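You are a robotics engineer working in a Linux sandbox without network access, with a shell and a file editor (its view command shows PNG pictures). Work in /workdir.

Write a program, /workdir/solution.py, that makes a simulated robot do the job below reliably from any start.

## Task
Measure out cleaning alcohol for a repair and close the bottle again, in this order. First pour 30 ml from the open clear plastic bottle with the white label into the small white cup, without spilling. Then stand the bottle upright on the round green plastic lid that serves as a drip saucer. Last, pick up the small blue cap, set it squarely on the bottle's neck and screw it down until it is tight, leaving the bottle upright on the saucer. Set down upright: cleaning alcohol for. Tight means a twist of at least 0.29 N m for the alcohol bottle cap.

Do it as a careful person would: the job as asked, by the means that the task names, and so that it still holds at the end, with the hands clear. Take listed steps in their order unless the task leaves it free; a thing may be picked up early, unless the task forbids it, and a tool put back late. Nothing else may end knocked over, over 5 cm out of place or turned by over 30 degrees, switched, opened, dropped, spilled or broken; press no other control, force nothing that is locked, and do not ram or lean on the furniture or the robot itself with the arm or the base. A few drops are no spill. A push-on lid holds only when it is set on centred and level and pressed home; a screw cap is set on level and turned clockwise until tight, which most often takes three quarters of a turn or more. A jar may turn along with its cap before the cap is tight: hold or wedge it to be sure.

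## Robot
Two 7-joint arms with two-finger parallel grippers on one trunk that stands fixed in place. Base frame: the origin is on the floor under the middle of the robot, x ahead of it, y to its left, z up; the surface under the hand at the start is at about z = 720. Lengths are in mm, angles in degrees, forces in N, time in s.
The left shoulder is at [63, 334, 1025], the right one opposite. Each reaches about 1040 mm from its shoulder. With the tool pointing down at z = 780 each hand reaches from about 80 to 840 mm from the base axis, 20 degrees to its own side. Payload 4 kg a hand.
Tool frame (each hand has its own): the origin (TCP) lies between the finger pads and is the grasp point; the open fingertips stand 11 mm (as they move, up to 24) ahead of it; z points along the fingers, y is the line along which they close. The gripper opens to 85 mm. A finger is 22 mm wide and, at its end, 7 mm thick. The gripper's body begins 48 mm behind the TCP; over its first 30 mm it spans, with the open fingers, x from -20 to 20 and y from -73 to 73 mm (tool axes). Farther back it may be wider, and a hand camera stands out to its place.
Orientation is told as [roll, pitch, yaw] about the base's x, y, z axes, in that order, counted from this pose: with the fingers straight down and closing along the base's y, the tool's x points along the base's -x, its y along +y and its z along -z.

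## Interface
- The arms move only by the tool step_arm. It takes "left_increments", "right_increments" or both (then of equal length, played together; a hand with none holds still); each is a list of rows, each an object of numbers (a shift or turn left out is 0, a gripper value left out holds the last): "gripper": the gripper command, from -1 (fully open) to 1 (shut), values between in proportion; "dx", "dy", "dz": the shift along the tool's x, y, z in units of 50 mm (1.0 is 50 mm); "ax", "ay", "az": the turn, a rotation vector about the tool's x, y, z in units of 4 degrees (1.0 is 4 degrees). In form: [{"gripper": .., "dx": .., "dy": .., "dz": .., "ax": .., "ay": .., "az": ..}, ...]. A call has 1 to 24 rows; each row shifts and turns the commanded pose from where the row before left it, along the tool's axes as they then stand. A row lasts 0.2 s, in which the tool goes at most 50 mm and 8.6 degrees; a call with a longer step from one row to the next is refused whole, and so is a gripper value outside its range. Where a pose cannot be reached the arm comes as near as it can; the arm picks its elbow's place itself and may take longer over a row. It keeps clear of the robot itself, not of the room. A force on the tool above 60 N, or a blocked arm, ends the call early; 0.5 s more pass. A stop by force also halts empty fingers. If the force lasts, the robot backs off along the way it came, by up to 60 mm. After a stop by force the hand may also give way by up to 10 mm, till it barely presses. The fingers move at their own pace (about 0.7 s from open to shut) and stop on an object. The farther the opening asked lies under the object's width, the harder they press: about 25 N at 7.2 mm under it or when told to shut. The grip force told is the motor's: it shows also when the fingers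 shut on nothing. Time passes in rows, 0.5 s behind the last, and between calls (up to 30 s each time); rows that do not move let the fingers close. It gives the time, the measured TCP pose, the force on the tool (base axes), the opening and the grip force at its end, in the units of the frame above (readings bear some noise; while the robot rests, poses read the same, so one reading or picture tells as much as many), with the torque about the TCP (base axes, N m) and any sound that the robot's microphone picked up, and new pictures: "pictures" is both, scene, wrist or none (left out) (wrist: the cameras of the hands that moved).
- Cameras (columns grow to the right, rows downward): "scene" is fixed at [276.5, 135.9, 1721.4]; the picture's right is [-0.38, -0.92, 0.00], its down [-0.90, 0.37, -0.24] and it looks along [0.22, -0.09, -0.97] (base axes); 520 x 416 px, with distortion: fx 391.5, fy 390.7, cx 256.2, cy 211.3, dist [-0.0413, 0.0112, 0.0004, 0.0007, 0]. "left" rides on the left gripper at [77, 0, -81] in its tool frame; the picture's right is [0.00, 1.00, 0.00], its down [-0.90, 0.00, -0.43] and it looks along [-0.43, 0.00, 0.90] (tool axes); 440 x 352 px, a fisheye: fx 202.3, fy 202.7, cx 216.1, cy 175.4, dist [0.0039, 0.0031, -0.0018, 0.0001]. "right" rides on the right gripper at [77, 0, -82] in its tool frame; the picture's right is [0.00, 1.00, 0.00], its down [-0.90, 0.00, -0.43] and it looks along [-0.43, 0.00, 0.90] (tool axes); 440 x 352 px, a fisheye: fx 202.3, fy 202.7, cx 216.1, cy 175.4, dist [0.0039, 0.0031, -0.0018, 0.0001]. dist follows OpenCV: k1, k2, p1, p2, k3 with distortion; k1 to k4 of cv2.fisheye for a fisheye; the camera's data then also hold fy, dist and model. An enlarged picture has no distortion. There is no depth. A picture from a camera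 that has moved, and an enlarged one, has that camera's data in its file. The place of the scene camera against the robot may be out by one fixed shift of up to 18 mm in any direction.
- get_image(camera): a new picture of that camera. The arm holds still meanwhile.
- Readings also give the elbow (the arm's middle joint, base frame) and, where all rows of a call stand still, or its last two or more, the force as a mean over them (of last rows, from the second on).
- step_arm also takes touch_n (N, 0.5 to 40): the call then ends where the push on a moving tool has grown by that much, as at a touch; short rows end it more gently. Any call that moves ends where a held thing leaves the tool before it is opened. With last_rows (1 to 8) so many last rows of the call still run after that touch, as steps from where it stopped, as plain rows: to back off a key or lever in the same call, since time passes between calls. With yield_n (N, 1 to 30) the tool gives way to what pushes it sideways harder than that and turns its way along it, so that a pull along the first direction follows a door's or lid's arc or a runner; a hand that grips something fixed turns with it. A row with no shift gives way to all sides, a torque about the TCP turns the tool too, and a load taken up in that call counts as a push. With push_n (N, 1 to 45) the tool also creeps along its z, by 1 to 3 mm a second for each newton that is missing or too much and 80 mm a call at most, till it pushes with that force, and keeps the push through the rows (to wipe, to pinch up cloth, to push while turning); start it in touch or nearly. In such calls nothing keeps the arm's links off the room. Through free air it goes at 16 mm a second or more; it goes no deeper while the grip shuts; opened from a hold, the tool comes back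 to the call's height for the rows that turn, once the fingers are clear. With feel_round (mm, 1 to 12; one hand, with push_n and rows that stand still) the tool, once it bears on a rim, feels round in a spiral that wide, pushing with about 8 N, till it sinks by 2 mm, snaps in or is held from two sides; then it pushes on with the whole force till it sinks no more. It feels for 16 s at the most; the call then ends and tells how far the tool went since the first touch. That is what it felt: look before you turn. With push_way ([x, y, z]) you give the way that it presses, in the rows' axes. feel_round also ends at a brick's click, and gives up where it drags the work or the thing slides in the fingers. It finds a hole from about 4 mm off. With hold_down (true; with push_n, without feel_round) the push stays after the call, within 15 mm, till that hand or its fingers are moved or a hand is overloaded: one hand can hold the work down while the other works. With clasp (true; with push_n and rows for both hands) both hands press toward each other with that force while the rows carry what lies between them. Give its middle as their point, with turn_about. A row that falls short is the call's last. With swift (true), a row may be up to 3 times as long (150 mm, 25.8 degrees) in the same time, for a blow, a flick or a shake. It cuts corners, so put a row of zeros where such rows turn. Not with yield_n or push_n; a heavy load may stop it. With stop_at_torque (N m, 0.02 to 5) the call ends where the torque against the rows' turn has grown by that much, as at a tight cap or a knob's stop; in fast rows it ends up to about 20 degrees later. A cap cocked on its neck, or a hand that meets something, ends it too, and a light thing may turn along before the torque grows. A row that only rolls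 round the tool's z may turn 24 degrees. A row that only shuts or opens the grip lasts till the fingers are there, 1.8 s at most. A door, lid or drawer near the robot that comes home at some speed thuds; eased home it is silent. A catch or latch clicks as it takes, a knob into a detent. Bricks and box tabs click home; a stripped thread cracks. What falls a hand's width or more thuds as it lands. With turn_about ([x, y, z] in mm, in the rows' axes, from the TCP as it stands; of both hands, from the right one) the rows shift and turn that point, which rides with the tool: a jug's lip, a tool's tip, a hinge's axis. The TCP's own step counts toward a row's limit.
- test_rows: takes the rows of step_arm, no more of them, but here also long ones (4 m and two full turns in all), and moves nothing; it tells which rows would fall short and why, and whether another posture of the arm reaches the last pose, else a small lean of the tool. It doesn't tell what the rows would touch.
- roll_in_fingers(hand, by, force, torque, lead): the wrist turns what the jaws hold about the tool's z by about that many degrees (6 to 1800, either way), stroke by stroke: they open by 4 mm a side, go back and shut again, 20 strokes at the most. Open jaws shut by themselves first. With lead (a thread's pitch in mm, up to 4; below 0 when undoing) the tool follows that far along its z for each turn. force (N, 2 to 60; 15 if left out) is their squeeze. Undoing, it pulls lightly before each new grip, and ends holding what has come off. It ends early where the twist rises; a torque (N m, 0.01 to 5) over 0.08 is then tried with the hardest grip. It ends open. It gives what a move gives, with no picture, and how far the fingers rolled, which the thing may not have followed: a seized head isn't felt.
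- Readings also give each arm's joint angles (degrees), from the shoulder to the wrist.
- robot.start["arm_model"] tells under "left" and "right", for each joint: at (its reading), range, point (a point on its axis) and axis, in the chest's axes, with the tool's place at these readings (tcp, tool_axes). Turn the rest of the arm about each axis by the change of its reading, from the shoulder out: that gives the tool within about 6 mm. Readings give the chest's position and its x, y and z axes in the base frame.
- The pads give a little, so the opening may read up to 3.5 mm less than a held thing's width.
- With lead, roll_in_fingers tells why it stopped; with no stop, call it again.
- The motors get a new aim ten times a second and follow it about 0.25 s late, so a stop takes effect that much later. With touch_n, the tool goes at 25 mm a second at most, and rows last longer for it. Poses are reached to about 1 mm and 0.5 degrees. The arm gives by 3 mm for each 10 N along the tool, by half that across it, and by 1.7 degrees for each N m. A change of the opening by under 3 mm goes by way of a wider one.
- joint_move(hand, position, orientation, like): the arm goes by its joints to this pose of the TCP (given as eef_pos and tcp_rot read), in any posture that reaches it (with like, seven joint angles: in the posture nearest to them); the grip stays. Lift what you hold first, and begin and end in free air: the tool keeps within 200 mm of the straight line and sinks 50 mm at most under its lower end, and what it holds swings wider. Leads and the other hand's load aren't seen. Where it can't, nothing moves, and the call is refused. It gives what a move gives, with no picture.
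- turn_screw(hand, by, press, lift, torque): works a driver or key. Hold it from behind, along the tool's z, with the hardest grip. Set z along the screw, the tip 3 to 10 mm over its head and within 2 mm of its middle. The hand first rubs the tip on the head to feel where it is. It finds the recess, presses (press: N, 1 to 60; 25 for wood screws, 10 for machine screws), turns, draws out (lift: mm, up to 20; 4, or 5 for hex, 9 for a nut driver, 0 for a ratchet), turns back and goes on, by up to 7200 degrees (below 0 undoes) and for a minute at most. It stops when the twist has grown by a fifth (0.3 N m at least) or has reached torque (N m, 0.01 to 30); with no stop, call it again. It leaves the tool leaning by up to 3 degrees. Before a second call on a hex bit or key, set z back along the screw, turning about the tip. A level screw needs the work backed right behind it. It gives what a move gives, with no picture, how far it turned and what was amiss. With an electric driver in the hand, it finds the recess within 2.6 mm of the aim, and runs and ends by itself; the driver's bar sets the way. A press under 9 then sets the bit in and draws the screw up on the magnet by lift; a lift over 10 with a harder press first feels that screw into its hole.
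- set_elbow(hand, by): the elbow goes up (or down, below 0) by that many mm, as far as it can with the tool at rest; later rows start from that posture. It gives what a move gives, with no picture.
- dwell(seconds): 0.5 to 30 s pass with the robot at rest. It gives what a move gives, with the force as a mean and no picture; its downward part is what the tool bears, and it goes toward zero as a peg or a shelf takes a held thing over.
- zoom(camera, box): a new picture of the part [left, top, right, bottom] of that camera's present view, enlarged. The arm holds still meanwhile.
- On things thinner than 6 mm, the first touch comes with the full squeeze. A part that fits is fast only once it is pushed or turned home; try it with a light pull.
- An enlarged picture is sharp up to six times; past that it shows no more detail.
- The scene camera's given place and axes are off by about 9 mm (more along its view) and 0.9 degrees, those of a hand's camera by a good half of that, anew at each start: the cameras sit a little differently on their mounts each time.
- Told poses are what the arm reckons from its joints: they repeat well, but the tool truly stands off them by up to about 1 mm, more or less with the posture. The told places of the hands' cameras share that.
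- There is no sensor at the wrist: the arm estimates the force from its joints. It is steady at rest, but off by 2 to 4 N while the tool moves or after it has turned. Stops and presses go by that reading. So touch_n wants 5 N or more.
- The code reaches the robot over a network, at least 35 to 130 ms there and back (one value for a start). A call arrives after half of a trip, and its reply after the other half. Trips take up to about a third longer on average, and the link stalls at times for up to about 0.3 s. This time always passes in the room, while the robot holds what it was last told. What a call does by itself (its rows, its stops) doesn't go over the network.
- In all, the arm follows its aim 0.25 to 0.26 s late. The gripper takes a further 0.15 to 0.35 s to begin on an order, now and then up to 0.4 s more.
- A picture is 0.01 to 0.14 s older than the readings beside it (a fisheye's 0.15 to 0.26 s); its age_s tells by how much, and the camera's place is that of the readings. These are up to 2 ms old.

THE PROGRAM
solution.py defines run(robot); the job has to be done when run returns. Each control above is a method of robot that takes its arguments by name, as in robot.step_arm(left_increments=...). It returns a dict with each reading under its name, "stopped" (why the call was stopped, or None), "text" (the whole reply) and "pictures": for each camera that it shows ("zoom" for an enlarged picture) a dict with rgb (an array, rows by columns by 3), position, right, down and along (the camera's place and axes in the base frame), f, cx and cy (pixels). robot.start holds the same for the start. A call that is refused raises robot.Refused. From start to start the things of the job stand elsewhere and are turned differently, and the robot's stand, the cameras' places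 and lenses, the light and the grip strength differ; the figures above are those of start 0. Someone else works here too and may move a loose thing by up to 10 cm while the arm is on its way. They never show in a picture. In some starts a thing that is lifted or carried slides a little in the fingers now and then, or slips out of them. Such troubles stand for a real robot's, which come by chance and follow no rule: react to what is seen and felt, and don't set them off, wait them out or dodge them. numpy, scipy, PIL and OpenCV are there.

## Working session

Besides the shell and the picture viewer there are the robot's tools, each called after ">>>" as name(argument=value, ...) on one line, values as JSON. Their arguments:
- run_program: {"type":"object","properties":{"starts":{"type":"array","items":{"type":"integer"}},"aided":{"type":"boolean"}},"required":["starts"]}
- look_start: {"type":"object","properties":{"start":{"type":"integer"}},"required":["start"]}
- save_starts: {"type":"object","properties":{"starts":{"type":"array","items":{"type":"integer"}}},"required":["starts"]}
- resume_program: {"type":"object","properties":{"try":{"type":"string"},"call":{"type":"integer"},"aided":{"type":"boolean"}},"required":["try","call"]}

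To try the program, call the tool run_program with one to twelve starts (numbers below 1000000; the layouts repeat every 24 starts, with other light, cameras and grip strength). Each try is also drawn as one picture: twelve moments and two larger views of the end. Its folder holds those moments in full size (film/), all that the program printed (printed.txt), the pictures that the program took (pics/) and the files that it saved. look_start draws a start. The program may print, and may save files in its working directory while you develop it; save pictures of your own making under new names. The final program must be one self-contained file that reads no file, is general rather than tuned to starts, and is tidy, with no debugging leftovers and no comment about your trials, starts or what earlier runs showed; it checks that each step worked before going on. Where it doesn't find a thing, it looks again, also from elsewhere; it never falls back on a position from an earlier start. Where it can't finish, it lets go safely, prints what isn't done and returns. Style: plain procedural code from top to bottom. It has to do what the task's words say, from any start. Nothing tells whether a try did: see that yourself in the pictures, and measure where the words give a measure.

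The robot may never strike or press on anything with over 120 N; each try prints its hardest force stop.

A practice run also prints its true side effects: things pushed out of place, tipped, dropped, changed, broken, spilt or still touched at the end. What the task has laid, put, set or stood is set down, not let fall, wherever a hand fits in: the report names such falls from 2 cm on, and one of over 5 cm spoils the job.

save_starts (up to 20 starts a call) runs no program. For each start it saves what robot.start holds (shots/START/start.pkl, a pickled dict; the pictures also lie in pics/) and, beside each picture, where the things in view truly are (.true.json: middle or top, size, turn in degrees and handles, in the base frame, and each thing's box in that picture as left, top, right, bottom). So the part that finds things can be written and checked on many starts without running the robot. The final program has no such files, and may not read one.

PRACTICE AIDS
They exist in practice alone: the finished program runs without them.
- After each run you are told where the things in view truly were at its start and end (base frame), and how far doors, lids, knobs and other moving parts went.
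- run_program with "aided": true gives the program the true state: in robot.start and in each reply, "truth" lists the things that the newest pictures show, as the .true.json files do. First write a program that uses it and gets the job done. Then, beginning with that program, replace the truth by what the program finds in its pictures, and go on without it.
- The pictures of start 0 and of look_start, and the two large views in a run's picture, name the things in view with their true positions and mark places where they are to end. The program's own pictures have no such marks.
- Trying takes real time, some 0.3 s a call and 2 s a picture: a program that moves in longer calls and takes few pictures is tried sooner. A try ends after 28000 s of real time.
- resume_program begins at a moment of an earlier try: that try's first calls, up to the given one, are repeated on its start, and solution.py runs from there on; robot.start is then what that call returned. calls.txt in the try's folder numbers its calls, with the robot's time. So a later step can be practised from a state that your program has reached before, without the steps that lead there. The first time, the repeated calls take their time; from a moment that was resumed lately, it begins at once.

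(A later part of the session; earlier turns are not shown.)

View /tmp/m0.png

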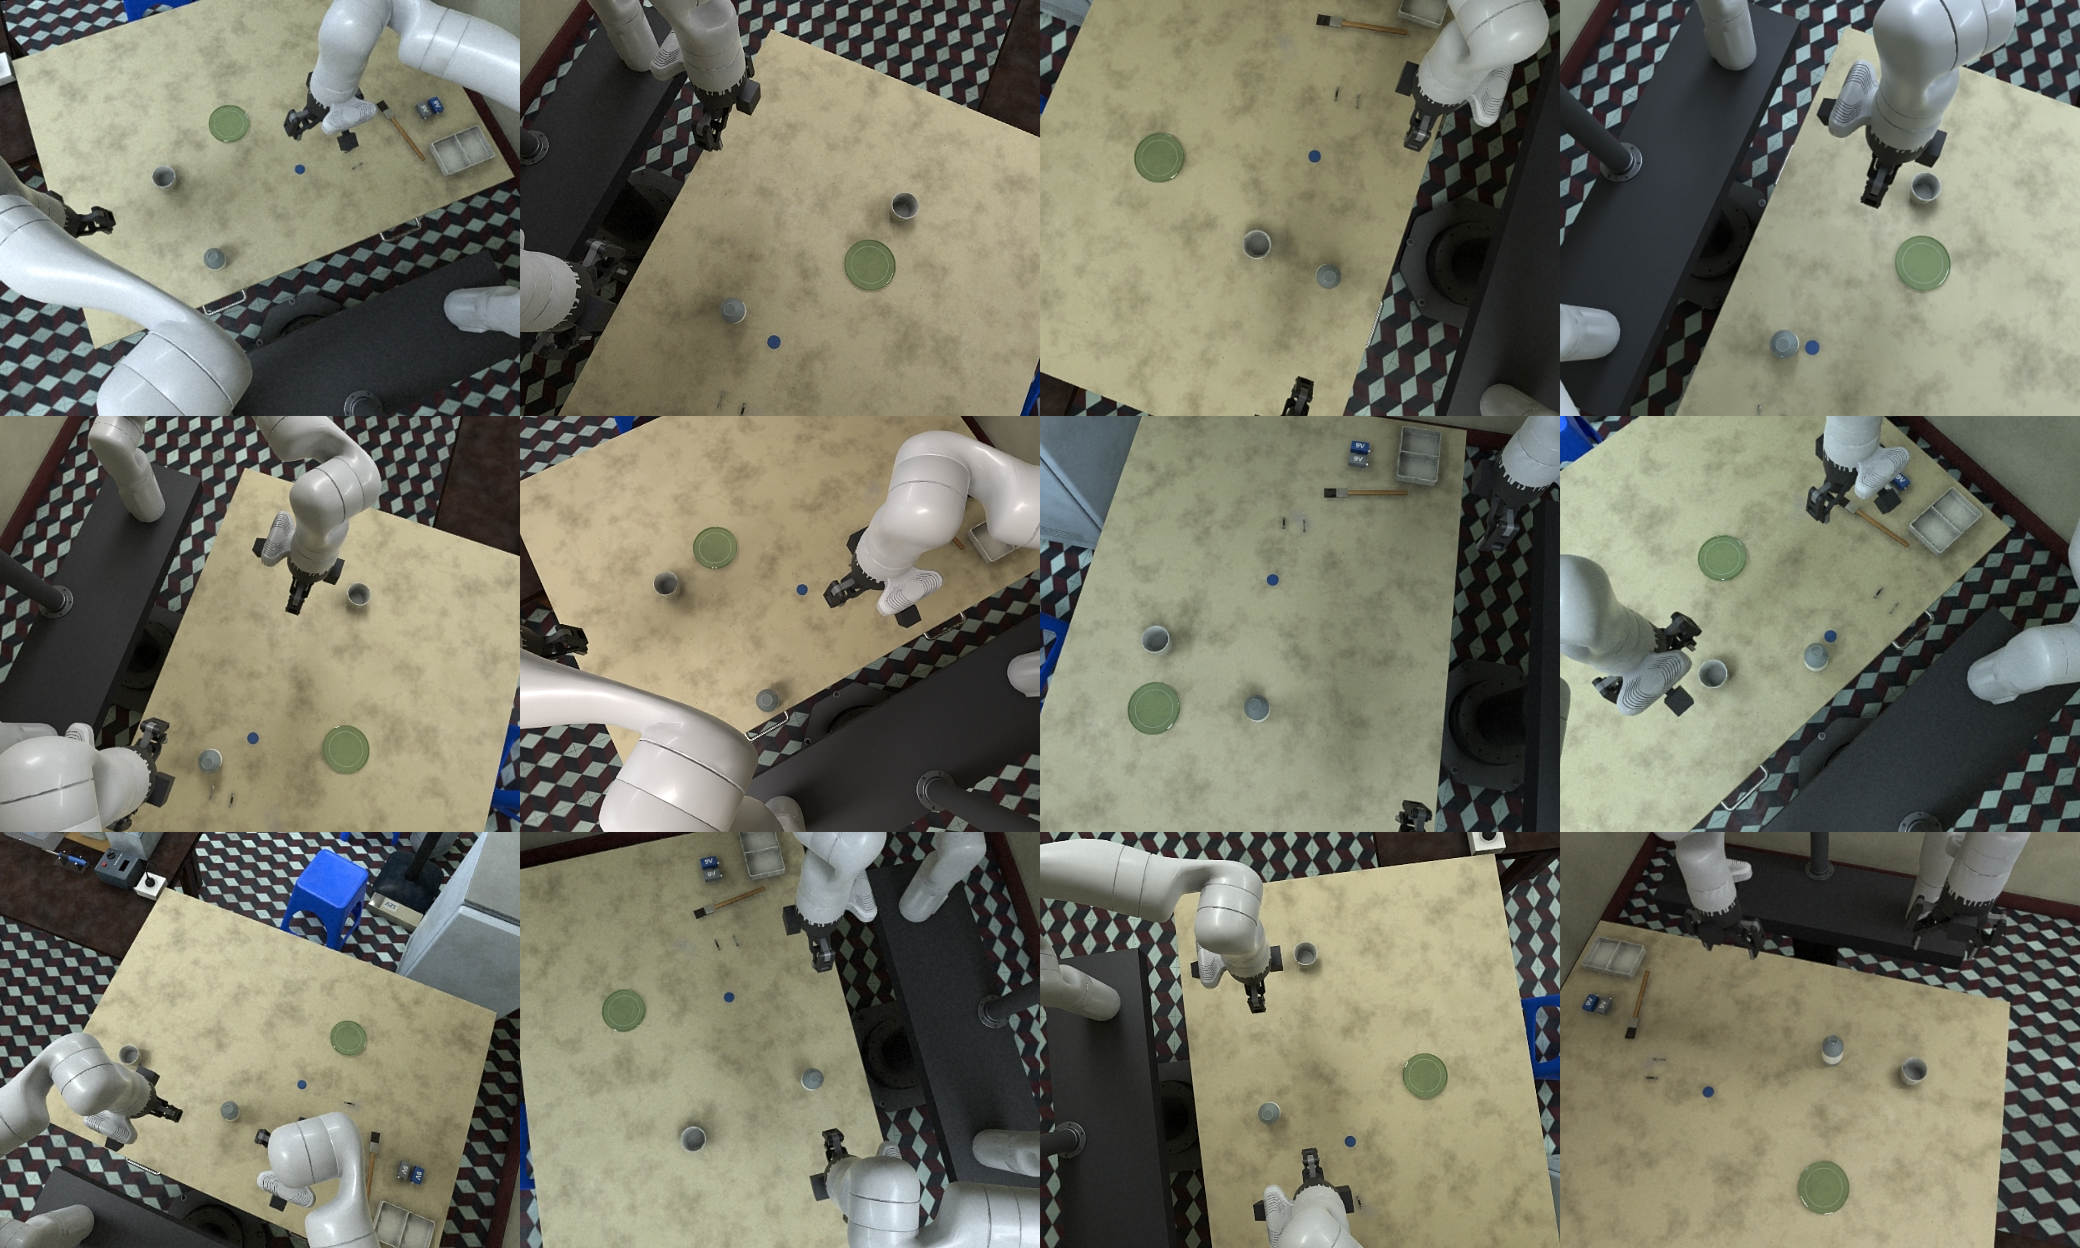

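View /tmp/m1.png

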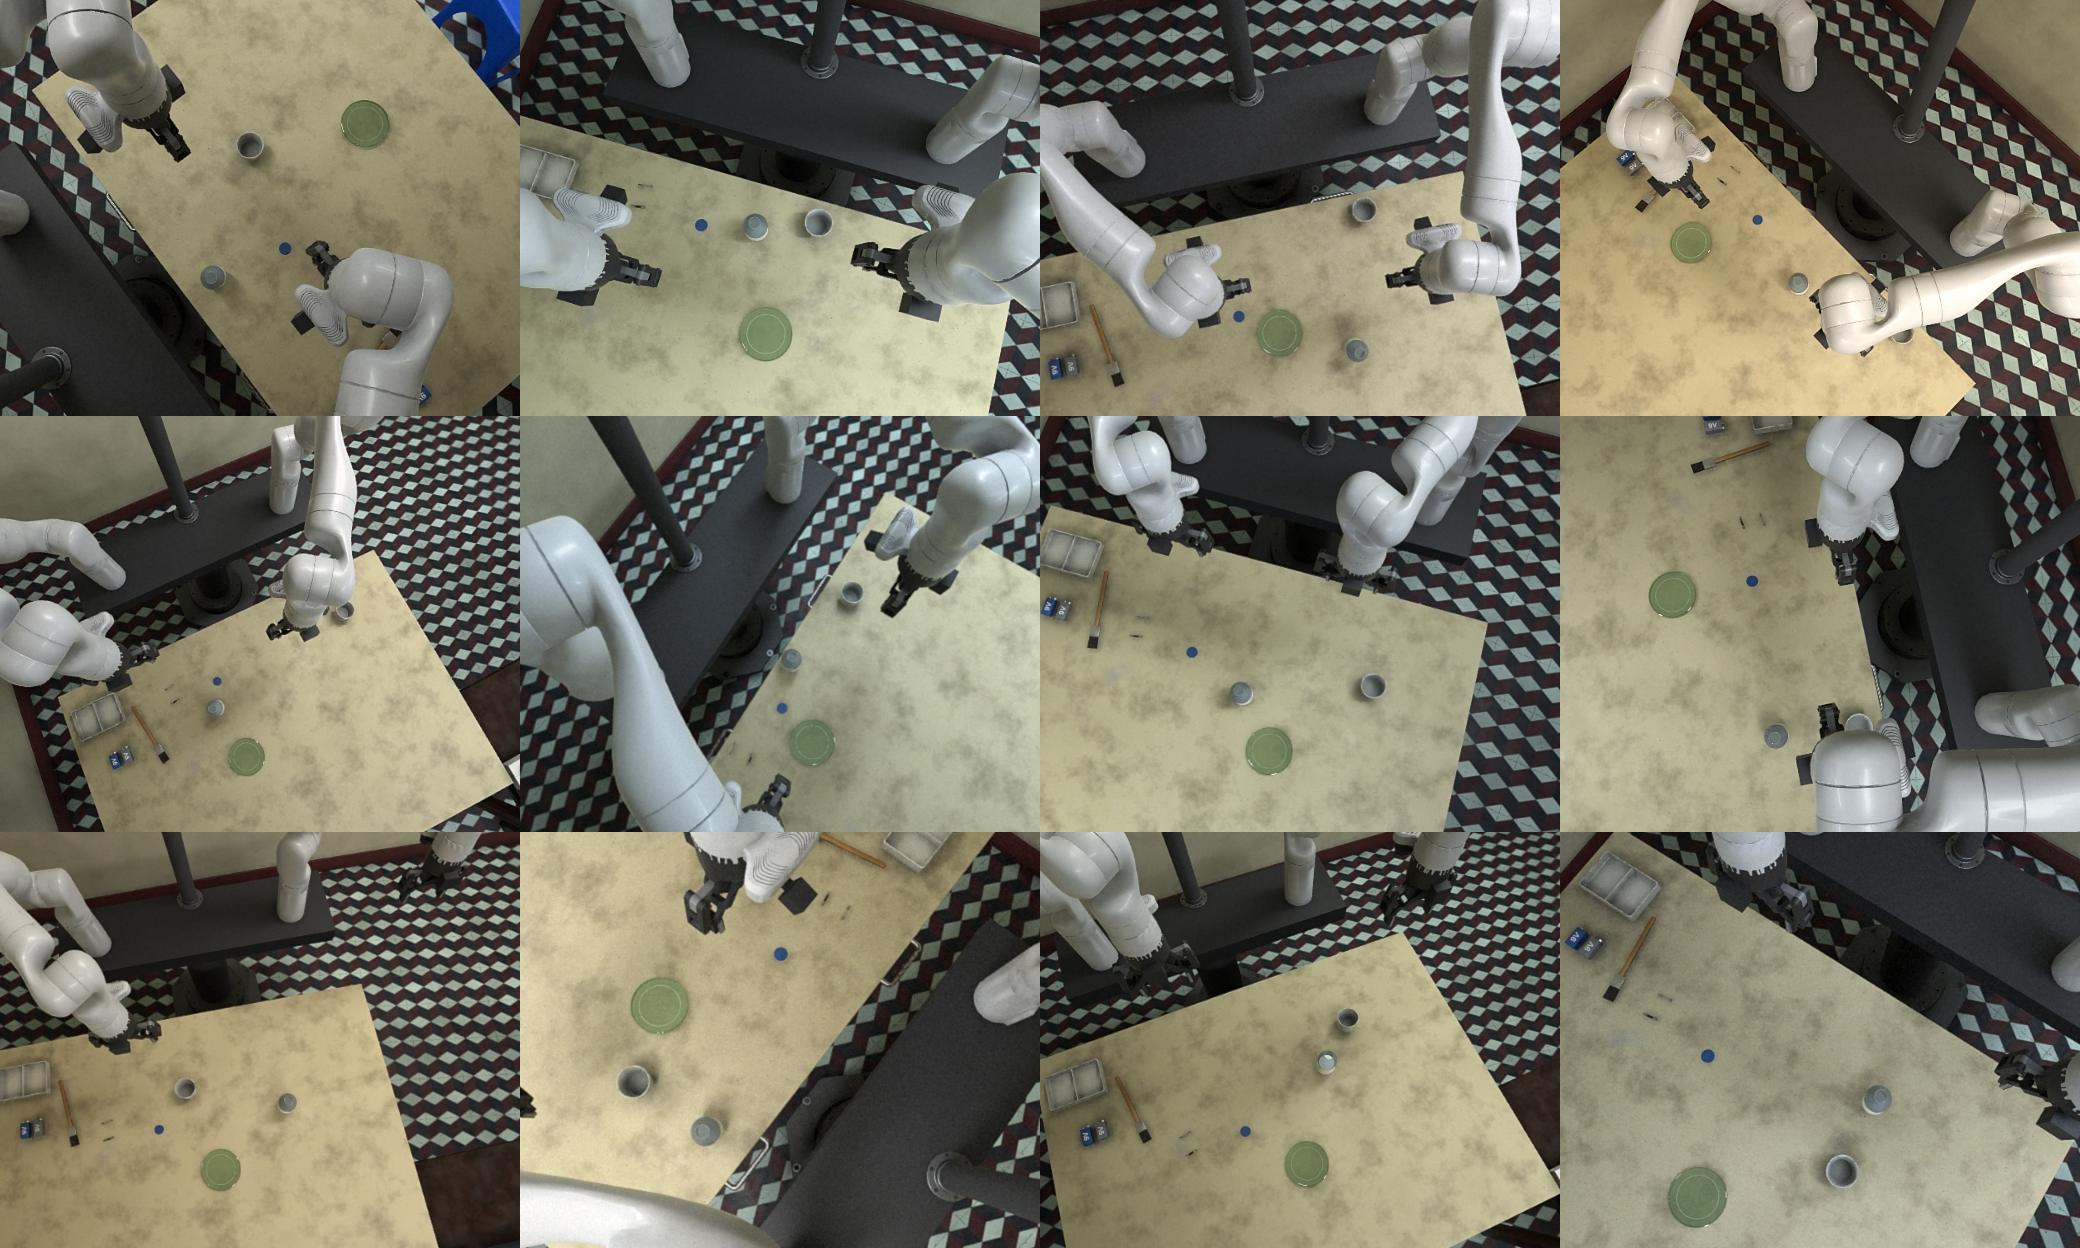

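```bash
mkdir -p /workdir/dev; cd /workdir; cat > dev/lib0.py <<'E'
import numpy as np, cv2, pickle, time
from scipy.spatial.transform import Rotation as Rot
DOWN = np.diag([-1.0, 1.0, -1.0])
S = {}
def note(r):
    S['last'] = r
    return r
def pose(hand, r=None):
    r = r or S['last']
    return np.array(r[hand+'_eef_pos'], float), Rot.from_euler('xyz', r[hand+'_tcp_rot'], degrees=True).as_matrix() @ DOWN
def rpy(R):
    return [float(a) for a in Rot.from_matrix(R @ DOWN).as_euler('xyz', degrees=True)]
def aim(heading, dip, roll=0):
    """camera on top; tool z along heading, dipped below the horizontal"""
    h, d = np.radians(heading), np.radians(dip)
    z = np.array([np.cos(h)*np.cos(d), np.sin(h)*np.cos(d), -np.sin(d)])
    x = np.array([np.cos(h)*np.sin(d), np.sin(h)*np.sin(d), np.cos(d)])
    return np.column_stack([x, np.cross(z, x), z]) @ Rot.from_euler('z', roll, degrees=True).as_matrix()
def rows_to(p0, R0, p1, R1, step=30, turn=7, grip=None):
    rv = Rot.from_matrix(R0.T @ R1).as_rotvec(degrees=True)
    n = int(max(1, np.ceil(np.linalg.norm(p1-p0)/step), np.ceil(np.linalg.norm(rv)/turn)))
    rows = []
    for i in range(n):
        R = R0 @ Rot.from_rotvec(rv*i/n, degrees=True).as_matrix()
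        d = R.T @ (p1-p0)/n/50
        row = dict(zip(['dx','dy','dz','ax','ay','az'], map(float, [*d, *(rv/n/4)])))
        if grip is not None: row['gripper'] = grip
        rows.append(row)
    return rows
def go(robot, hand, p, R=None, step=30, turn=7, grip=None, **kw):
    p0, R0 = pose(hand)
    rows = rows_to(p0, R0, np.array(p, float), R0 if R is None else R, step, turn, grip)
    for i in range(0, len(rows), 24):
        r = note(robot.step_arm(**{hand+'_increments': rows[i:i+24]}, **kw))
        if r['stopped']:
            print('STOPPED', r['stopped']); break
    p1, R1 = pose(hand)
    print('go', hand, np.round(p,1), 'err', np.round(p1-p,1), np.round(Rot.from_matrix((R0 if R is None else R).T@R1).as_rotvec(degrees=True),1), 'F', r[hand+'_force'], 'q', r[hand+'_joint angles'], 't', r['clock'])
    return r
def jm(robot, hand, p, R, like=None):
    kw = {} if like is None else {'like': [float(a) for a in like]}
    r = note(robot.joint_move(hand=hand, position=[float(a) for a in p], orientation=rpy(R), **kw))
    p1, R1 = pose(hand)
    print('jm', hand, np.round(p,1), 'err', np.round(p1-p,1), np.round(Rot.from_matrix(R.T@R1).as_rotvec(degrees=True),1), 'q', r[hand+'_joint angles'], 't', r['clock'], r['stopped'])
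    return r
def grip(robot, hand, g, **kw):
    r = note(robot.step_arm(**{hand+'_increments': [{'gripper': float(g)}, {}, {}]}, **kw))
    print('grip', hand, g, r[hand+'_opening'], r[hand+'_grasp_force'], r[hand+'_force'], r['stopped'])
    return r
def keep(name, r):
    pickle.dump({'r': r, 'last': {k:v for k,v in S['last'].items() if k!='pictures'}}, open(name+'.pkl', 'wb'))
    return r
def project(pic, P):
    P = np.atleast_2d(P) - pic['position']
    x, y, z = P @ pic['right'], P @ pic['down'], P @ pic['along']
    k = pic.get('dist')
    if pic.get('model') == 'fisheye':
        r = np.hypot(x, y) + 1e-9
        t = np.arctan2(r, z)
        s = t*(1+k[0]*t**2+k[1]*t**4+k[2]*t**6+k[3]*t**8)/r
        a, b = x*s, y*s
    else:
        a, b = x/z, y/z
        if k is not None:
            r2 = a*a+b*b
            s = 1+k[0]*r2+k[1]*r2**2+k[4]*r2**3
            a, b = a*s+2*k[2]*a*b+k[3]*(r2+2*a*a), b*s+k[2]*(r2+2*b*b)+2*k[3]*a*b
    return np.column_stack([pic['f']*a+pic['cx'], pic.get('fy', pic['f'])*b+pic['cy']])
def zoom_at(robot, cam, pic, P, half):
    P = np.array(P, float)
    u, v = project(pic, P)[0]
    h = half/np.linalg.norm(P-pic['position'])*pic['f']
    H, W = pic['rgb'].shape[:2]
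    return robot.zoom(camera=cam, box=[int(max(0,u-h*1.25)), int(max(0,v-h)), int(min(W,u+h*1.25)), int(min(H,v+h))])
def truth(r, word):
    t = r['truth']
    if isinstance(t, dict): t = t.get('things', t)
    for a in t:
        if a['name'].endswith(word): return a
E
cat dev/lib0.py > solution.py; cat >> solution.py <<'E'
def run(robot):
    note(robot.start)
    print(robot.start['truth'])
    print([a for a in dir(robot) if not a.startswith('_')])
    B = np.array([400,193,777.]); C=np.array([550,-105,722.]); U=np.array([651,241,745.]); L=np.array([748,26,724.])
    R = aim(30, 30)
    r = jm(robot, 'right', C+[-40,-23,70], R)
    print(r['text'])
    r = keep('a', robot.get_image(camera='right')); print(r['text']); print(r.keys())
    z = keep('az', zoom_at(robot, 'right', r['pictures']['right'], C, 25)); print(z['text']); print({k:(v if k!='rgb' else v.shape) for k,v in z['pictures']['zoom'].items()})
    keep('az2', zoom_at(robot, 'right', r['pictures']['right'], L, 55))
    keep('az3', zoom_at(robot, 'right', r['pictures']['right'], U, 50))
    R = aim(90, 10)
    r = jm(robot, 'right', B+[0,-120,20], R)
    r = keep('b', robot.get_image(camera='right'))
    keep('bz', zoom_at(robot, 'right', r['pictures']['right'], B, 65))
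    keep('bz2', zoom_at(robot, 'right', r['pictures']['right'], B+[0,0,45], 30))
    R = aim(0, 45)
    r = jm(robot, 'left', U+[-50,0,130], R)
    r = keep('c', robot.get_image(camera='left'))
    keep('cz', zoom_at(robot, 'left', r['pictures']['left'], U, 45))
    r = go(robot, 'right', [500,0,900], aim(90,-15), pictures='both')
    print(r['text'])
    r = robot.dwell(seconds=5); print(r['text']); print({k:v for k,v in r.items() if k!='text'})
E
```

```text
(no output)
```

>>> run_program(starts=[0], aided=true)

```text
start 0: the program ran to its end; ended at 29 s after 14 calls; force stops 0; side effects: none; picture: runs/003_start0/film.png
truly, at the start (base frame, mm): cleaning alcohol bottle middle [400.0, 193.0, 777.0], turned 6.0 degrees; parts washing cup middle [651.0, 241.0, 745.0], turned -153.0 degrees; green plastic lid middle [748.0, 26.0, 724.0], turned 176.0 degrees; alcohol bottle cap middle [550.0, -105.0, 721.0], turned 90.0 degrees; blackened fuse middle [550.0, -255.0, 723.0], turned 100.0 degrees; glass fuse middle [500.0, -255.0, 723.0], turned 100.0 degrees; dusting brush middle [548.0, -415.0, 724.0], turned 10.0 degrees
truly, at the end (base frame, mm): cleaning alcohol bottle middle [400.0, 193.0, 777.0], turned 6.0 degrees; parts washing cup middle [651.0, 241.0, 745.0], turned -153.0 degrees; green plastic lid middle [748.0, 26.0, 724.0], turned 176.0 degrees; alcohol bottle cap middle [550.0, -105.0, 721.0], turned 90.0 degrees; blackened fuse middle [550.0, -255.0, 723.0], turned 100.0 degrees; spares drawer middle [456.0, 220.0, 556.0], slid to 0.0 (shut 0.0, open 280.0)
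truly, parts that move: tool drawer slides from 0 (shut) to 280 (open) mm: 0 at the start, 0 to 0 on the way, 0 at the end; spares drawer slides from 0 (shut) to 280 (open) mm: 0 at the start, 0 to 0 on the way, 0 at the end

left_eef_pos: [600.7, 241.1, 875.3]
left_tcp_rot: [0.2, 44.7, -179.7]
left_force: [2.6, 3.8, 1.7]
left_mean force: [2.15, 3.58, 1.05]
left_moment: [-0.09, 0.88, -0.47]
left_opening: 85.1
left_grasp_force: 0.0
left_joint angles: [33.2, 32.1, 24.3, 127.5, 1.5, -20.8, -19.2]
left_elbow: [251.8, 211.0, 1380.1]
right_eef_pos: [500.3, -0.4, 899.7]
right_tcp_rot: [179.5, 74.9, 89.8]
right_force: [-3.1, -0.5, -0.1]
right_mean force: [-3.15, -0.85, 0.0]
right_moment: [-0.49, -0.09, -0.6]
right_opening: 85.1
right_grasp_force: 0.0
right_joint angles: [-16.0, 81.4, -29.1, 97.3, 101.9, -77.4, -8.1]
right_elbow: [458.1, -450.0, 1090.9]
chest position: [0.1, -0.0, 1024.8]
chest axes: [[1.0, 0.0, 0.0], [0.0, 1.0, 0.0], [0.0, 0.0, 1.0]]
{'stopped': None, 'clock': 28.6, 'left_eef_pos': [600.7, 241.1, 875.3], 'left_tcp_rot': [0.2, 44.7, -179.7], 'left_force': [2.6, 3.8, 1.7], 'left_mean force': [2.15, 3.58, 1.05], 'left_moment': [-0.09, 0.88, -0.47], 'left_opening': 85.1, 'left_grasp_force': 0.0, 'left_joint angles': [33.2, 32.1, 24.3, 127.5, 1.5, -20.8, -19.2], 'left_elbow': [251.8, 211.0, 1380.1], 'right_eef_pos': [500.3, -0.4, 899.7], 'right_tcp_rot': [179.5, 74.9, 89.8], 'right_force': [-3.1, -0.5, -0.1], 'right_mean force': [-3.15, -0.85, 0.0], 'right_moment': [-0.49, -0.09, -0.6], 'right_opening': 85.1, 'right_grasp_force': 0.0, 'right_joint angles': [-16.0, 81.4, -29.1, 97.3, 101.9, -77.4, -8.1], 'right_elbow': [458.1, -450.0, 1090.9], 'chest position': [0.1, -0.0, 1024.8], 'chest axes': [[1.0, 0.0, 0.0], [0.0, 1.0, 0.0], [0.0, 0.0, 1.0]], 'truth': [{'name': 'cleaning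 alcohol bottle', 'centre': [400.0, 193.0, 777.0], 'size': [50.0, 50.0, 115.0], 'yaw': 6.0, 'tilt': 0, 'foot_top_z': [720.0, 835.0]}, {'name': 'parts washing cup', 'centre': [651.0, 241.0, 745.0], 'size': [60.0, 58.0, 50.0], 'yaw': -153.0, 'tilt': 0, 'foot_top_z': [720.0, 770.0]}, {'name': 'green plastic lid', 'centre': [748.0, 26.0, 724.0], 'size': [112.0, 112.0, 9.0], 'yaw': 176.0, 'tilt': 0, 'foot_top_z': [720.0, 729.0]}, {'name': 'alcohol bottle cap', 'centre': [550.0, -105.0, 721.0], 'size': [27.0, 27.0, 3.0], 'yaw': 90.0, 'tilt': 0, 'foot_top_z': [720.0, 723.0]}, {'name': 'blackened fuse', 'centre': [550.0, -255.0, 723.0], 'size': [32.0, 6.0, 6.0], 'yaw': 100.0, 'tilt': 0, 'foot_top_z': [720.0, 726.0]}, {'name': 'spares drawer', 'centre': [456.0, 220.0, 556.0], 'handles': [[285.0, 220.0, 590.0]], 'moves': 'slides', 'axis': [-1.0, 0.0, 0.0], 'now': 0.0, 'shut_open': [0.0, 280.0]}], 'pictures': {}}
```

```bash
cd /workdir/runs/003_start0; ls -R . | head -60; cat calls.txt; cut -c1-400 printed.txt | head -90
```

```text
.:
a.pkl
az.pkl
az2.pkl
az3.pkl
b.pkl
bz.pkl
bz2.pkl
c.pkl
calls.txt
cz.pkl
film
film.png
pics
printed.txt
solution.py

./film:
00_0s.png
01_9s.png
02_9s.png
03_14s.png
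04_14s.png
05_21s.png
06_21s.png
07_23s.png
08_23s.png
09_29s.png
10_29s.png
11_29s.png

./pics:
000_left.json
000_left.png
000_right.json
000_right.png
000_scene.json
000_scene.png
003_right.json
003_right.png
004_zoom.json
004_zoom.png
005_zoom.json
005_zoom.png
006_zoom.json
006_zoom.png
008_right.json
008_right.png
009_zoom.json
009_zoom.png
010_zoom.json
010_zoom.png
014_left.json
014_left.png
015_zoom.json
015_zoom.png
016_right.json
016_right.png
016_scene.json
016_scene.png
1 8.9 s joint_move
2 9.0 s get_image
3 9.0 s zoom
4 9.1 s zoom
5 9.1 s zoom
6 13.8 s joint_move
7 13.9 s get_image
8 13.9 s zoom
9 13.9 s zoom
10 21.1 s joint_move
11 21.2 s get_image
12 21.2 s zoom
13 23.1 s step_arm
14 28.6 s dwell
[{'name': 'cleaning alcohol bottle', 'centre': [400.0, 193.0, 777.0], 'size': [50.0, 50.0, 115.0], 'yaw': 6.0, 'tilt': 0, 'foot_top_z': [720.0, 835.0]}, {'name': 'parts washing cup', 'centre': [651.0, 241.0, 745.0], 'size': [60.0, 58.0, 50.0], 'yaw': -153.0, 'tilt': 0, 'foot_top_z': [720.0, 770.0]}, {'name': 'green plastic lid', 'centre': [748.0, 26.0, 724.0], 'size': [112.0, 112.0, 9.0], 'yaw': 1
['Refused', 'start']
jm right [ 510. -128.  792.] err [ 0.1  0.2 -0.6] [ 0.2 -0.1 -0.2] q [-14.2, 73.7, -41.1, 144.3, 1.5, -81.1, 48.0] t 8.9 None
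clock: 8.9
left_eef_pos: [492.0, 389.4, 1030.0]
left_tcp_rot: [0.1, -0.1, 0.0]
left_force: [0.5, -0.5, -1.3]
left_moment: [0.03, 0.19, -0.03]
left_opening: 85.1
left_grasp_force: 0.0
left_joint angles: [34.2, 27.2, 65.1, 88.7, -24.9, 79.9, -147.2]
left_elbow: [228.0, 227.1, 1396.1]
right_eef_pos: [510.1, -127.8, 791.4]
right_tcp_rot: [0.1, 59.9, -149.6]
right_force: [-4.8, 3.0, -1.4]
right_moment: [-0.33, -0.52, -0.84]
right_opening: 85.1
right_grasp_force: 0.0
right_joint angles: [-14.2, 73.7, -41.1, 144.3, 1.5, -81.1, 48.0]
right_elbow: [449.1, -435.9, 1147.1]
chest position: [0.1, -0.0, 1024.8]
chest axes: [[1.0, 0.0, 0.0], [0.0, 1.0, 0.0], [0.0, 0.0, 1.0]]
taken
dict_keys(['stopped', 'text', 'taken', 'truth', 'pictures'])
6.39 times; it has an f, cx and cy of its own
{'position': array([ 481.5, -143.2,  898.2]), 'right': array([ 0.5047, -0.8633,  0.0022]), 'down': array([-0.7123, -0.4179, -0.5639]), 'along': array([ 0.4878,  0.2831, -0.8258]), 'f': 1293.4, 'cx': 213.6, 'cy': -19.2, 'age_s': 0.183, 'rgb': (440, 440, 3)}
jm right [400.  73. 797.] err [-0.5  0.2 -0.3] [-0.2 -0.2  0.1] q [-4.3, 76.3, -26.2, 116.6, 79.0, -55.8, 15.1] t 13.8 None
jm left [601. 241. 875.] err [-0.4  0.1  0.3] [ 0.  -0.3 -0.2] q [33.2, 32.1, 24.3, 127.6, 1.5, -20.8, -19.1] t 21.1 None
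go right [500   0 900] err [ 0.5 -0.7 -0.2] [ 0.3  0.1 -0.1] F [-3.5, -0.7, -0.7] q [-16.0, 81.3, -29.1, 97.2, 102.0, -77.5, -8.2] t 23.1
clock: 23.1
left_eef_pos: [600.8, 241.1, 875.3]
left_tcp_rot: [0.2, 44.7, -179.7]
left_force: [1.6, 2.9, 0.8]
left_moment: [0.1, 0.79, -0.44]
left_opening: 85.1
left_grasp_force: 0.1
left_joint angles: [33.2, 32.1, 24.3, 127.5, 1.5, -20.8, -19.2]
left_elbow: [251.8, 211.0, 1380.1]
right_eef_pos: [500.5, -0.7, 899.8]
right_tcp_rot: [179.5, 74.9, 89.8]
right_force: [-3.5, -0.7, -0.7]
right_moment: [-0.39, -0.02, -0.68]
right_opening: 85.1
right_grasp_force: 0.0
right_joint angles: [-16.0, 81.3, -29.1, 97.2, 102.0, -77.5, -8.2]
right_elbow: [458.2, -449.9, 1092.1]
right joints allow a turn about the tool's z of: [160.0, -230.0]
chest position: [0.2, -0.0, 1024.8]
chest axes: [[1.0, 0.0, -0.0001], [0.0, 1.0, 0.0], [0.0001, 0.0, 1.0]]
clock: 28.6
left_eef_pos: [600.7, 241.1, 875.3]
left_tcp_rot: [0.2, 44.7, -179.7]
left_force: [2.6, 3.8, 1.7]
left_mean force: [2.15, 3.58, 1.05]
left_moment: [-0.09, 0.88, -0.47]
left_opening: 85.1
left_grasp_force: 0.0
left_joint angles: [33.2, 32.1, 24.3, 127.5, 1.5, -20.8, -19.2]
left_elbow: [251.8, 211.0, 1380.1]
right_eef_pos: [500.3, -0.4, 899.7]
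right_tcp_rot: [179.5, 74.9, 89.8]
right_force: [-3.1, -0.5, -0.1]
right_mean force: [-3.15, -0.85, 0.0]
right_moment: [-0.49, -0.09, -0.6]
right_opening: 85.1
right_grasp_force: 0.0
right_joint angles: [-16.0, 81.4, -29.1, 97.3, 101.9, -77.4, -8.1]
right_elbow: [458.1, -450.0, 1090.9]
chest position: [0.1, -0.0, 1024.8]
chest axes: [[1.0, 0.0, 0.0], [0.0, 1.0, 0.0], [0.0, 0.0, 1.0]]
{'stopped': None, 'clock': 28.6, 'left_eef_pos': [600.7, 241.1, 875.3], 'left_tcp_rot': [0.2, 44.7, -179.7], 'left_force': [2.6, 3.8, 1.7], 'left_mean force': [2.15, 3.58, 1.05], 'left_moment': [-0.09, 0.88, -0.47], 'left_opening': 85.1, 'left_grasp_force': 0.0, 'left_joint angles': [33.2, 32.1, 24.3, 127.5, 1.5, -20.8, -19.2], 'left_elbow': [251.8, 211.0, 1380.1], 'right_eef_pos': [500.3, -0.4, 8
```

View /workdir/runs/003_start0/film.png

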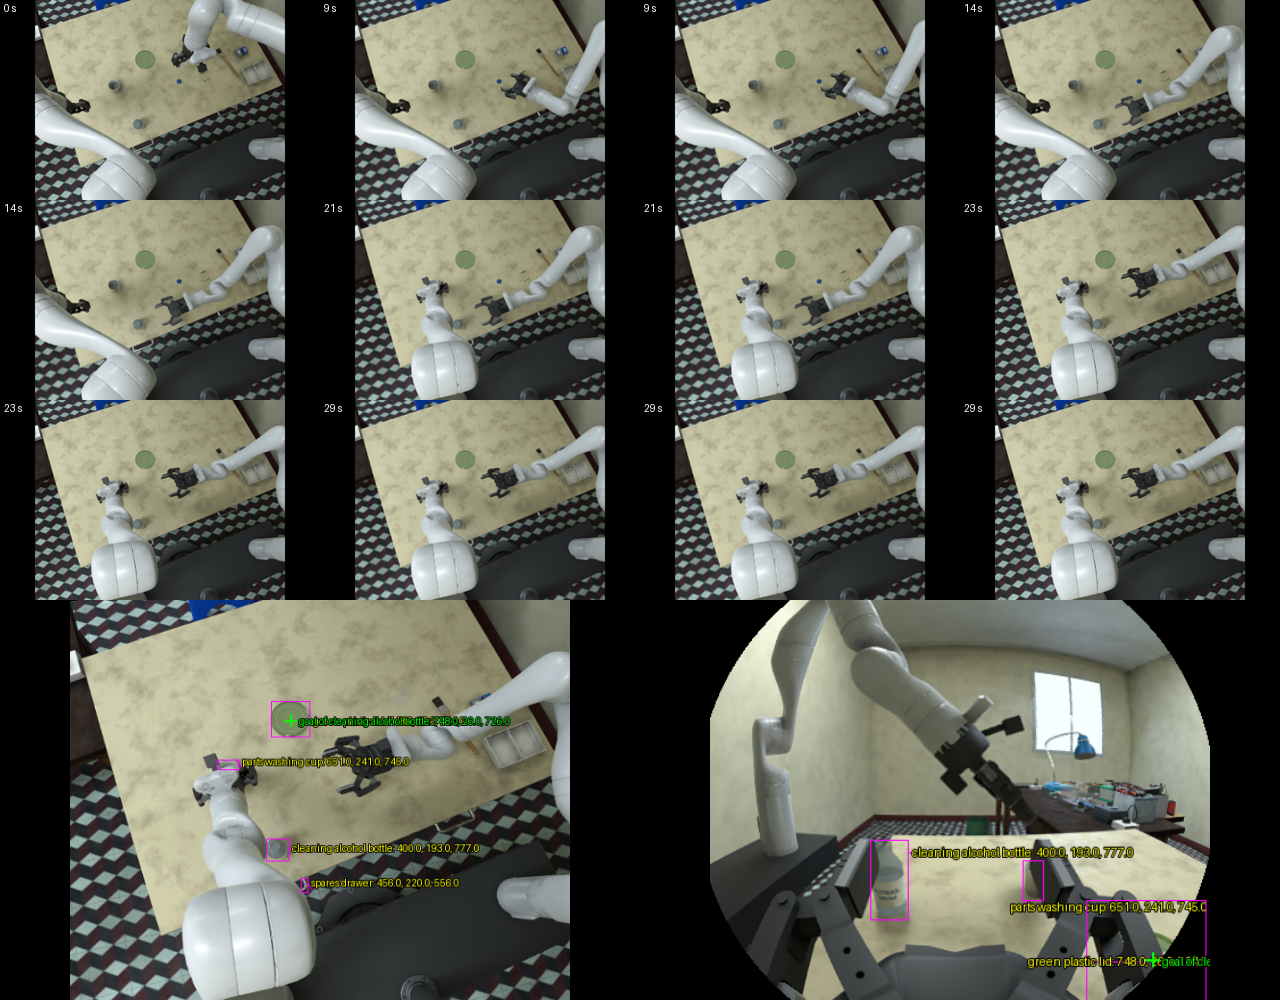

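```bash
cd /workdir; cat > dev/mont.py <<'E'
import sys,cv2,numpy as np
def mont(ims,cols,out,size=None,labels=None):
    if size: ims=[cv2.resize(i,(size,int(i.shape[0]*size/i.shape[1])),interpolation=cv2.INTER_AREA if size<i.shape[1] else cv2.INTER_CUBIC) for i in ims]
    H=max(i.shape[0] for i in ims);W=max(i.shape[1] for i in ims)
    rows=(len(ims)+cols-1)//cols
    M=np.zeros((rows*H,cols*W,3),np.uint8)
    for k,i in enumerate(ims):
        M[k//cols*H:k//cols*H+i.shape[0],k%cols*W:k%cols*W+i.shape[1]]=i
        if labels: cv2.putText(M,str(labels[k]),(k%cols*W+3,k//cols*H+14),0,0.45,(0,0,255),1)
    cv2.imwrite(out,M)
if __name__=='__main__':
    cols=int(sys.argv[1]);size=int(sys.argv[2])
    mont([cv2.imread(f) for f in sys.argv[3:]],cols,'/tmp/m.png',size or None,[f.split('/')[-1][:-4] for f in sys.argv[3:]])
E
cd runs/003_start0/pics; python3 /workdir/dev/mont.py 3 0 003_right.png 004_zoom.png 005_zoom.png 006_zoom.png 008_right.png 009_zoom.png 010_zoom.png 014_left.png 015_zoom.png
```

```text
(no output)
```

View /tmp/m.png

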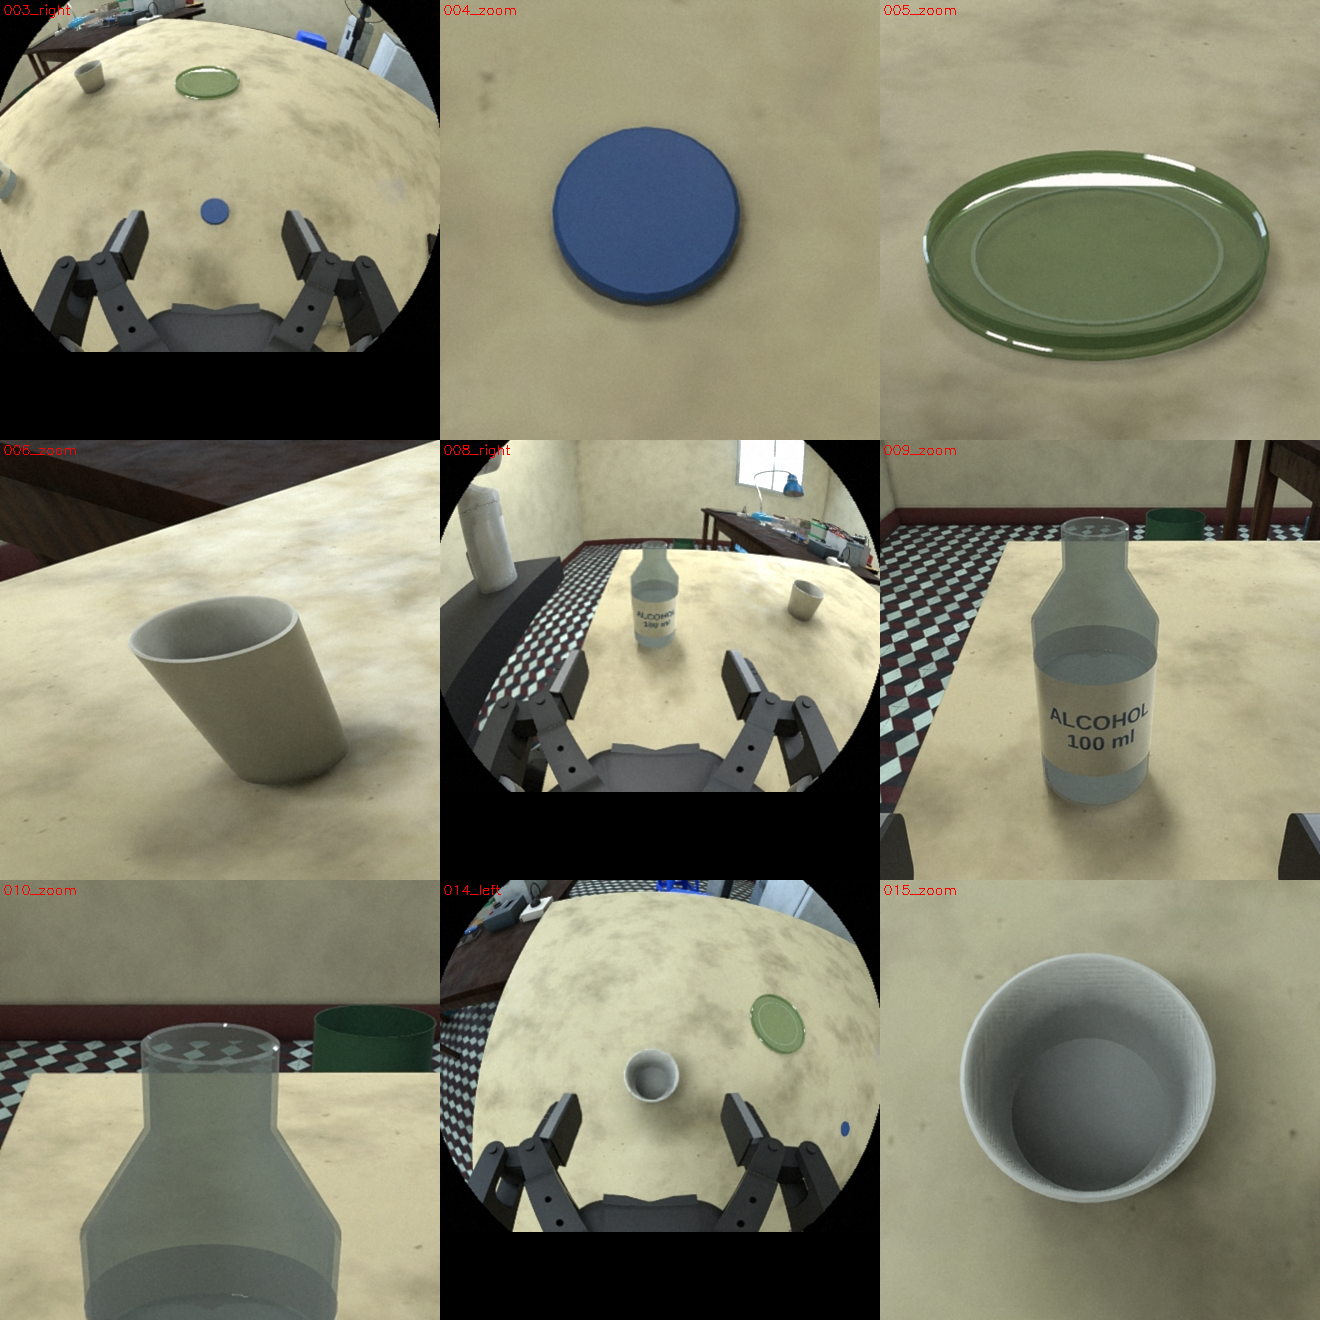

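```bash
cd /workdir; cat dev/lib0.py > solution.py; cat >> solution.py <<'E'
def run(robot):
    note(robot.start)
    B = np.array([400,193,777.]); C=np.array([550,-105,722.]); U=np.array([651,241,745.]); L=np.array([748,26,724.])
    jm(robot, 'left', [700,250,950], aim(0,0))
    jm(robot, 'right', [600,-100,900], aim(90,-15))
    r = keep('a', robot.get_image(camera='right'))
    keep('az', zoom_at(robot, 'right', r['pictures']['right'], [600,250,950], 120))
    go(robot, 'left', [700,250,950], aim(0,0,-90))
    keep('bz', zoom_at(robot, 'right', r['pictures']['right'], [620,250,950], 100))
    for g in (-0.5,0,0.365,0.8,1):
        grip(robot,'left',g)
        keep('g%s'%g, zoom_at(robot, 'right', r['pictures']['right'], [660,250,950], 70))
    grip(robot,'left',-1)
    go(robot, 'left', [700,350,1000], aim(0,0))
    print(robot.test_rows(left_increments=[{'dz':2},{'dz':3},{'dz':5}]))
    print(robot.test_rows(left_increments=[{'dz':1}]))
    go(robot, 'right', [400,-50,900], aim(90,0))
    go(robot, 'right', [400,-20,815], aim(90,0))
    r = keep('c', robot.get_image(camera='right'))
    keep('cz', zoom_at(robot, 'right', r['pictures']['right'], B, 55))
    go(robot, 'right', [651,20,815], aim(90,0))
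    r = keep('d', robot.get_image(camera='right'))
    keep('dz', zoom_at(robot, 'right', r['pictures']['right'], U, 40))
    go(robot, 'right', [651,-80,900], aim(90,0))
    jm(robot, 'right', [650,-120,800], aim(20,90))
    grip(robot,'right',0.2)
    go(robot, 'right', [650,-120,755])
    for i in range(2):
        r=go(robot, 'right', [650,-120,730], step=1.5, touch_n=6); print(r['text'])
        r=note(robot.dwell(seconds=1)); print(r['right_eef_pos'], r['right_mean force'])
        r=note(robot.step_arm(right_increments=[{}, {}, {}])); print(r['right_eef_pos'], r['right_mean force'])
        r=note(robot.step_arm(right_increments=[{'dz':0.04}, {}, {}, {}])); print(r['right_eef_pos'], r['right_mean force'])
        r=note(robot.step_arm(right_increments=[{}, {}, {}])); print(r['right_eef_pos'], r['right_mean force'])
        r=note(robot.step_arm(right_increments=[{'dz':0.04}, {}, {}, {}])); print(r['right_eef_pos'], r['right_mean force'])
        for k in range(8):
            r=note(robot.step_arm(right_increments=[{'dz':-0.02}, {}, {}, {}])); print(r['right_eef_pos'], r['right_mean force'])
E
```

```text
(no output)
```

>>> run_program(starts=[0], aided=true)

```text
start 0: the program crashed; ended at 10 s after 2 calls; force stops 0; side effects: none; picture: runs/004_start0/film.png
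truly, at the start (base frame, mm): cleaning alcohol bottle middle [400.0, 193.0, 777.0], turned 6.0 degrees; parts washing cup middle [651.0, 241.0, 745.0], turned -153.0 degrees; green plastic lid middle [748.0, 26.0, 724.0], turned 176.0 degrees; alcohol bottle cap middle [550.0, -105.0, 721.0], turned 90.0 degrees; blackened fuse middle [550.0, -255.0, 723.0], turned 100.0 degrees; glass fuse middle [500.0, -255.0, 723.0], turned 100.0 degrees; dusting brush middle [548.0, -415.0, 724.0], turned 10.0 degrees
truly, at the end (base frame, mm): cleaning alcohol bottle middle [400.0, 193.0, 777.0], turned 6.0 degrees; parts washing cup middle [651.0, 241.0, 745.0], turned -153.0 degrees; green plastic lid middle [748.0, 26.0, 724.0], turned 176.0 degrees; alcohol bottle cap middle [550.0, -105.0, 721.0], turned 90.0 degrees; blackened fuse middle [550.0, -255.0, 723.0], turned 100.0 degrees; glass fuse middle [500.0, -255.0, 723.0], turned 100.0 degrees; dusting brush middle [548.0, -415.0, 724.0], turned 10.0 degrees
solution.py:83: UserWarning: Gimbal lock detected. Setting third angle to zero since it is not possible to uniquely determine all angles.
  jm(robot, 'left', [700,250,950], aim(0,0))
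jm left [700 250 950] err [ 0.5  0.2 -0.2] [ 0.1  0.1 -0.3] q [52.5, 73.1, 56.4, 127.0, -17.8, -75.2, -52.1] t 9.9 None
Traceback (most recent call last):
  File "solution.py", line 84, in run
    jm(robot, 'right', [600,-100,900], aim(90,-15))
    ~~^^^^^^^^^^^^^^^^^^^^^^^^^^^^^^^^^^^^^^^^^^^^^
  File "solution.py", line 42, in jm
    r = note(robot.joint_move(hand=hand, position=[float(a) for a in p], orientation=rpy(R), **kw))
             ~~~~~~~~~~~~~~~~^^^^^^^^^^^^^^^^^^^^^^^^^^^^^^^^^^^^^^^^^^^^^^^^^^^^^^^^^^^^^^^^^^^^^
Refused: it found no way there; nothing moved
```

```bash
cd /workdir; python3 - <<'E'
s=open('solution.py').read()
s=s.replace("    jm(robot, 'right', [600,-100,900], aim(90,-15))\n","    go(robot, 'right', [600,-150,1000], aim(-90,90))\n    go(robot, 'right', [600,-150,1000], aim(60,90))\n    go(robot, 'right', [600,-100,900], aim(90,-15))\n")
open('solution.py','w').write(s)
E
```

```text
(no output)
```

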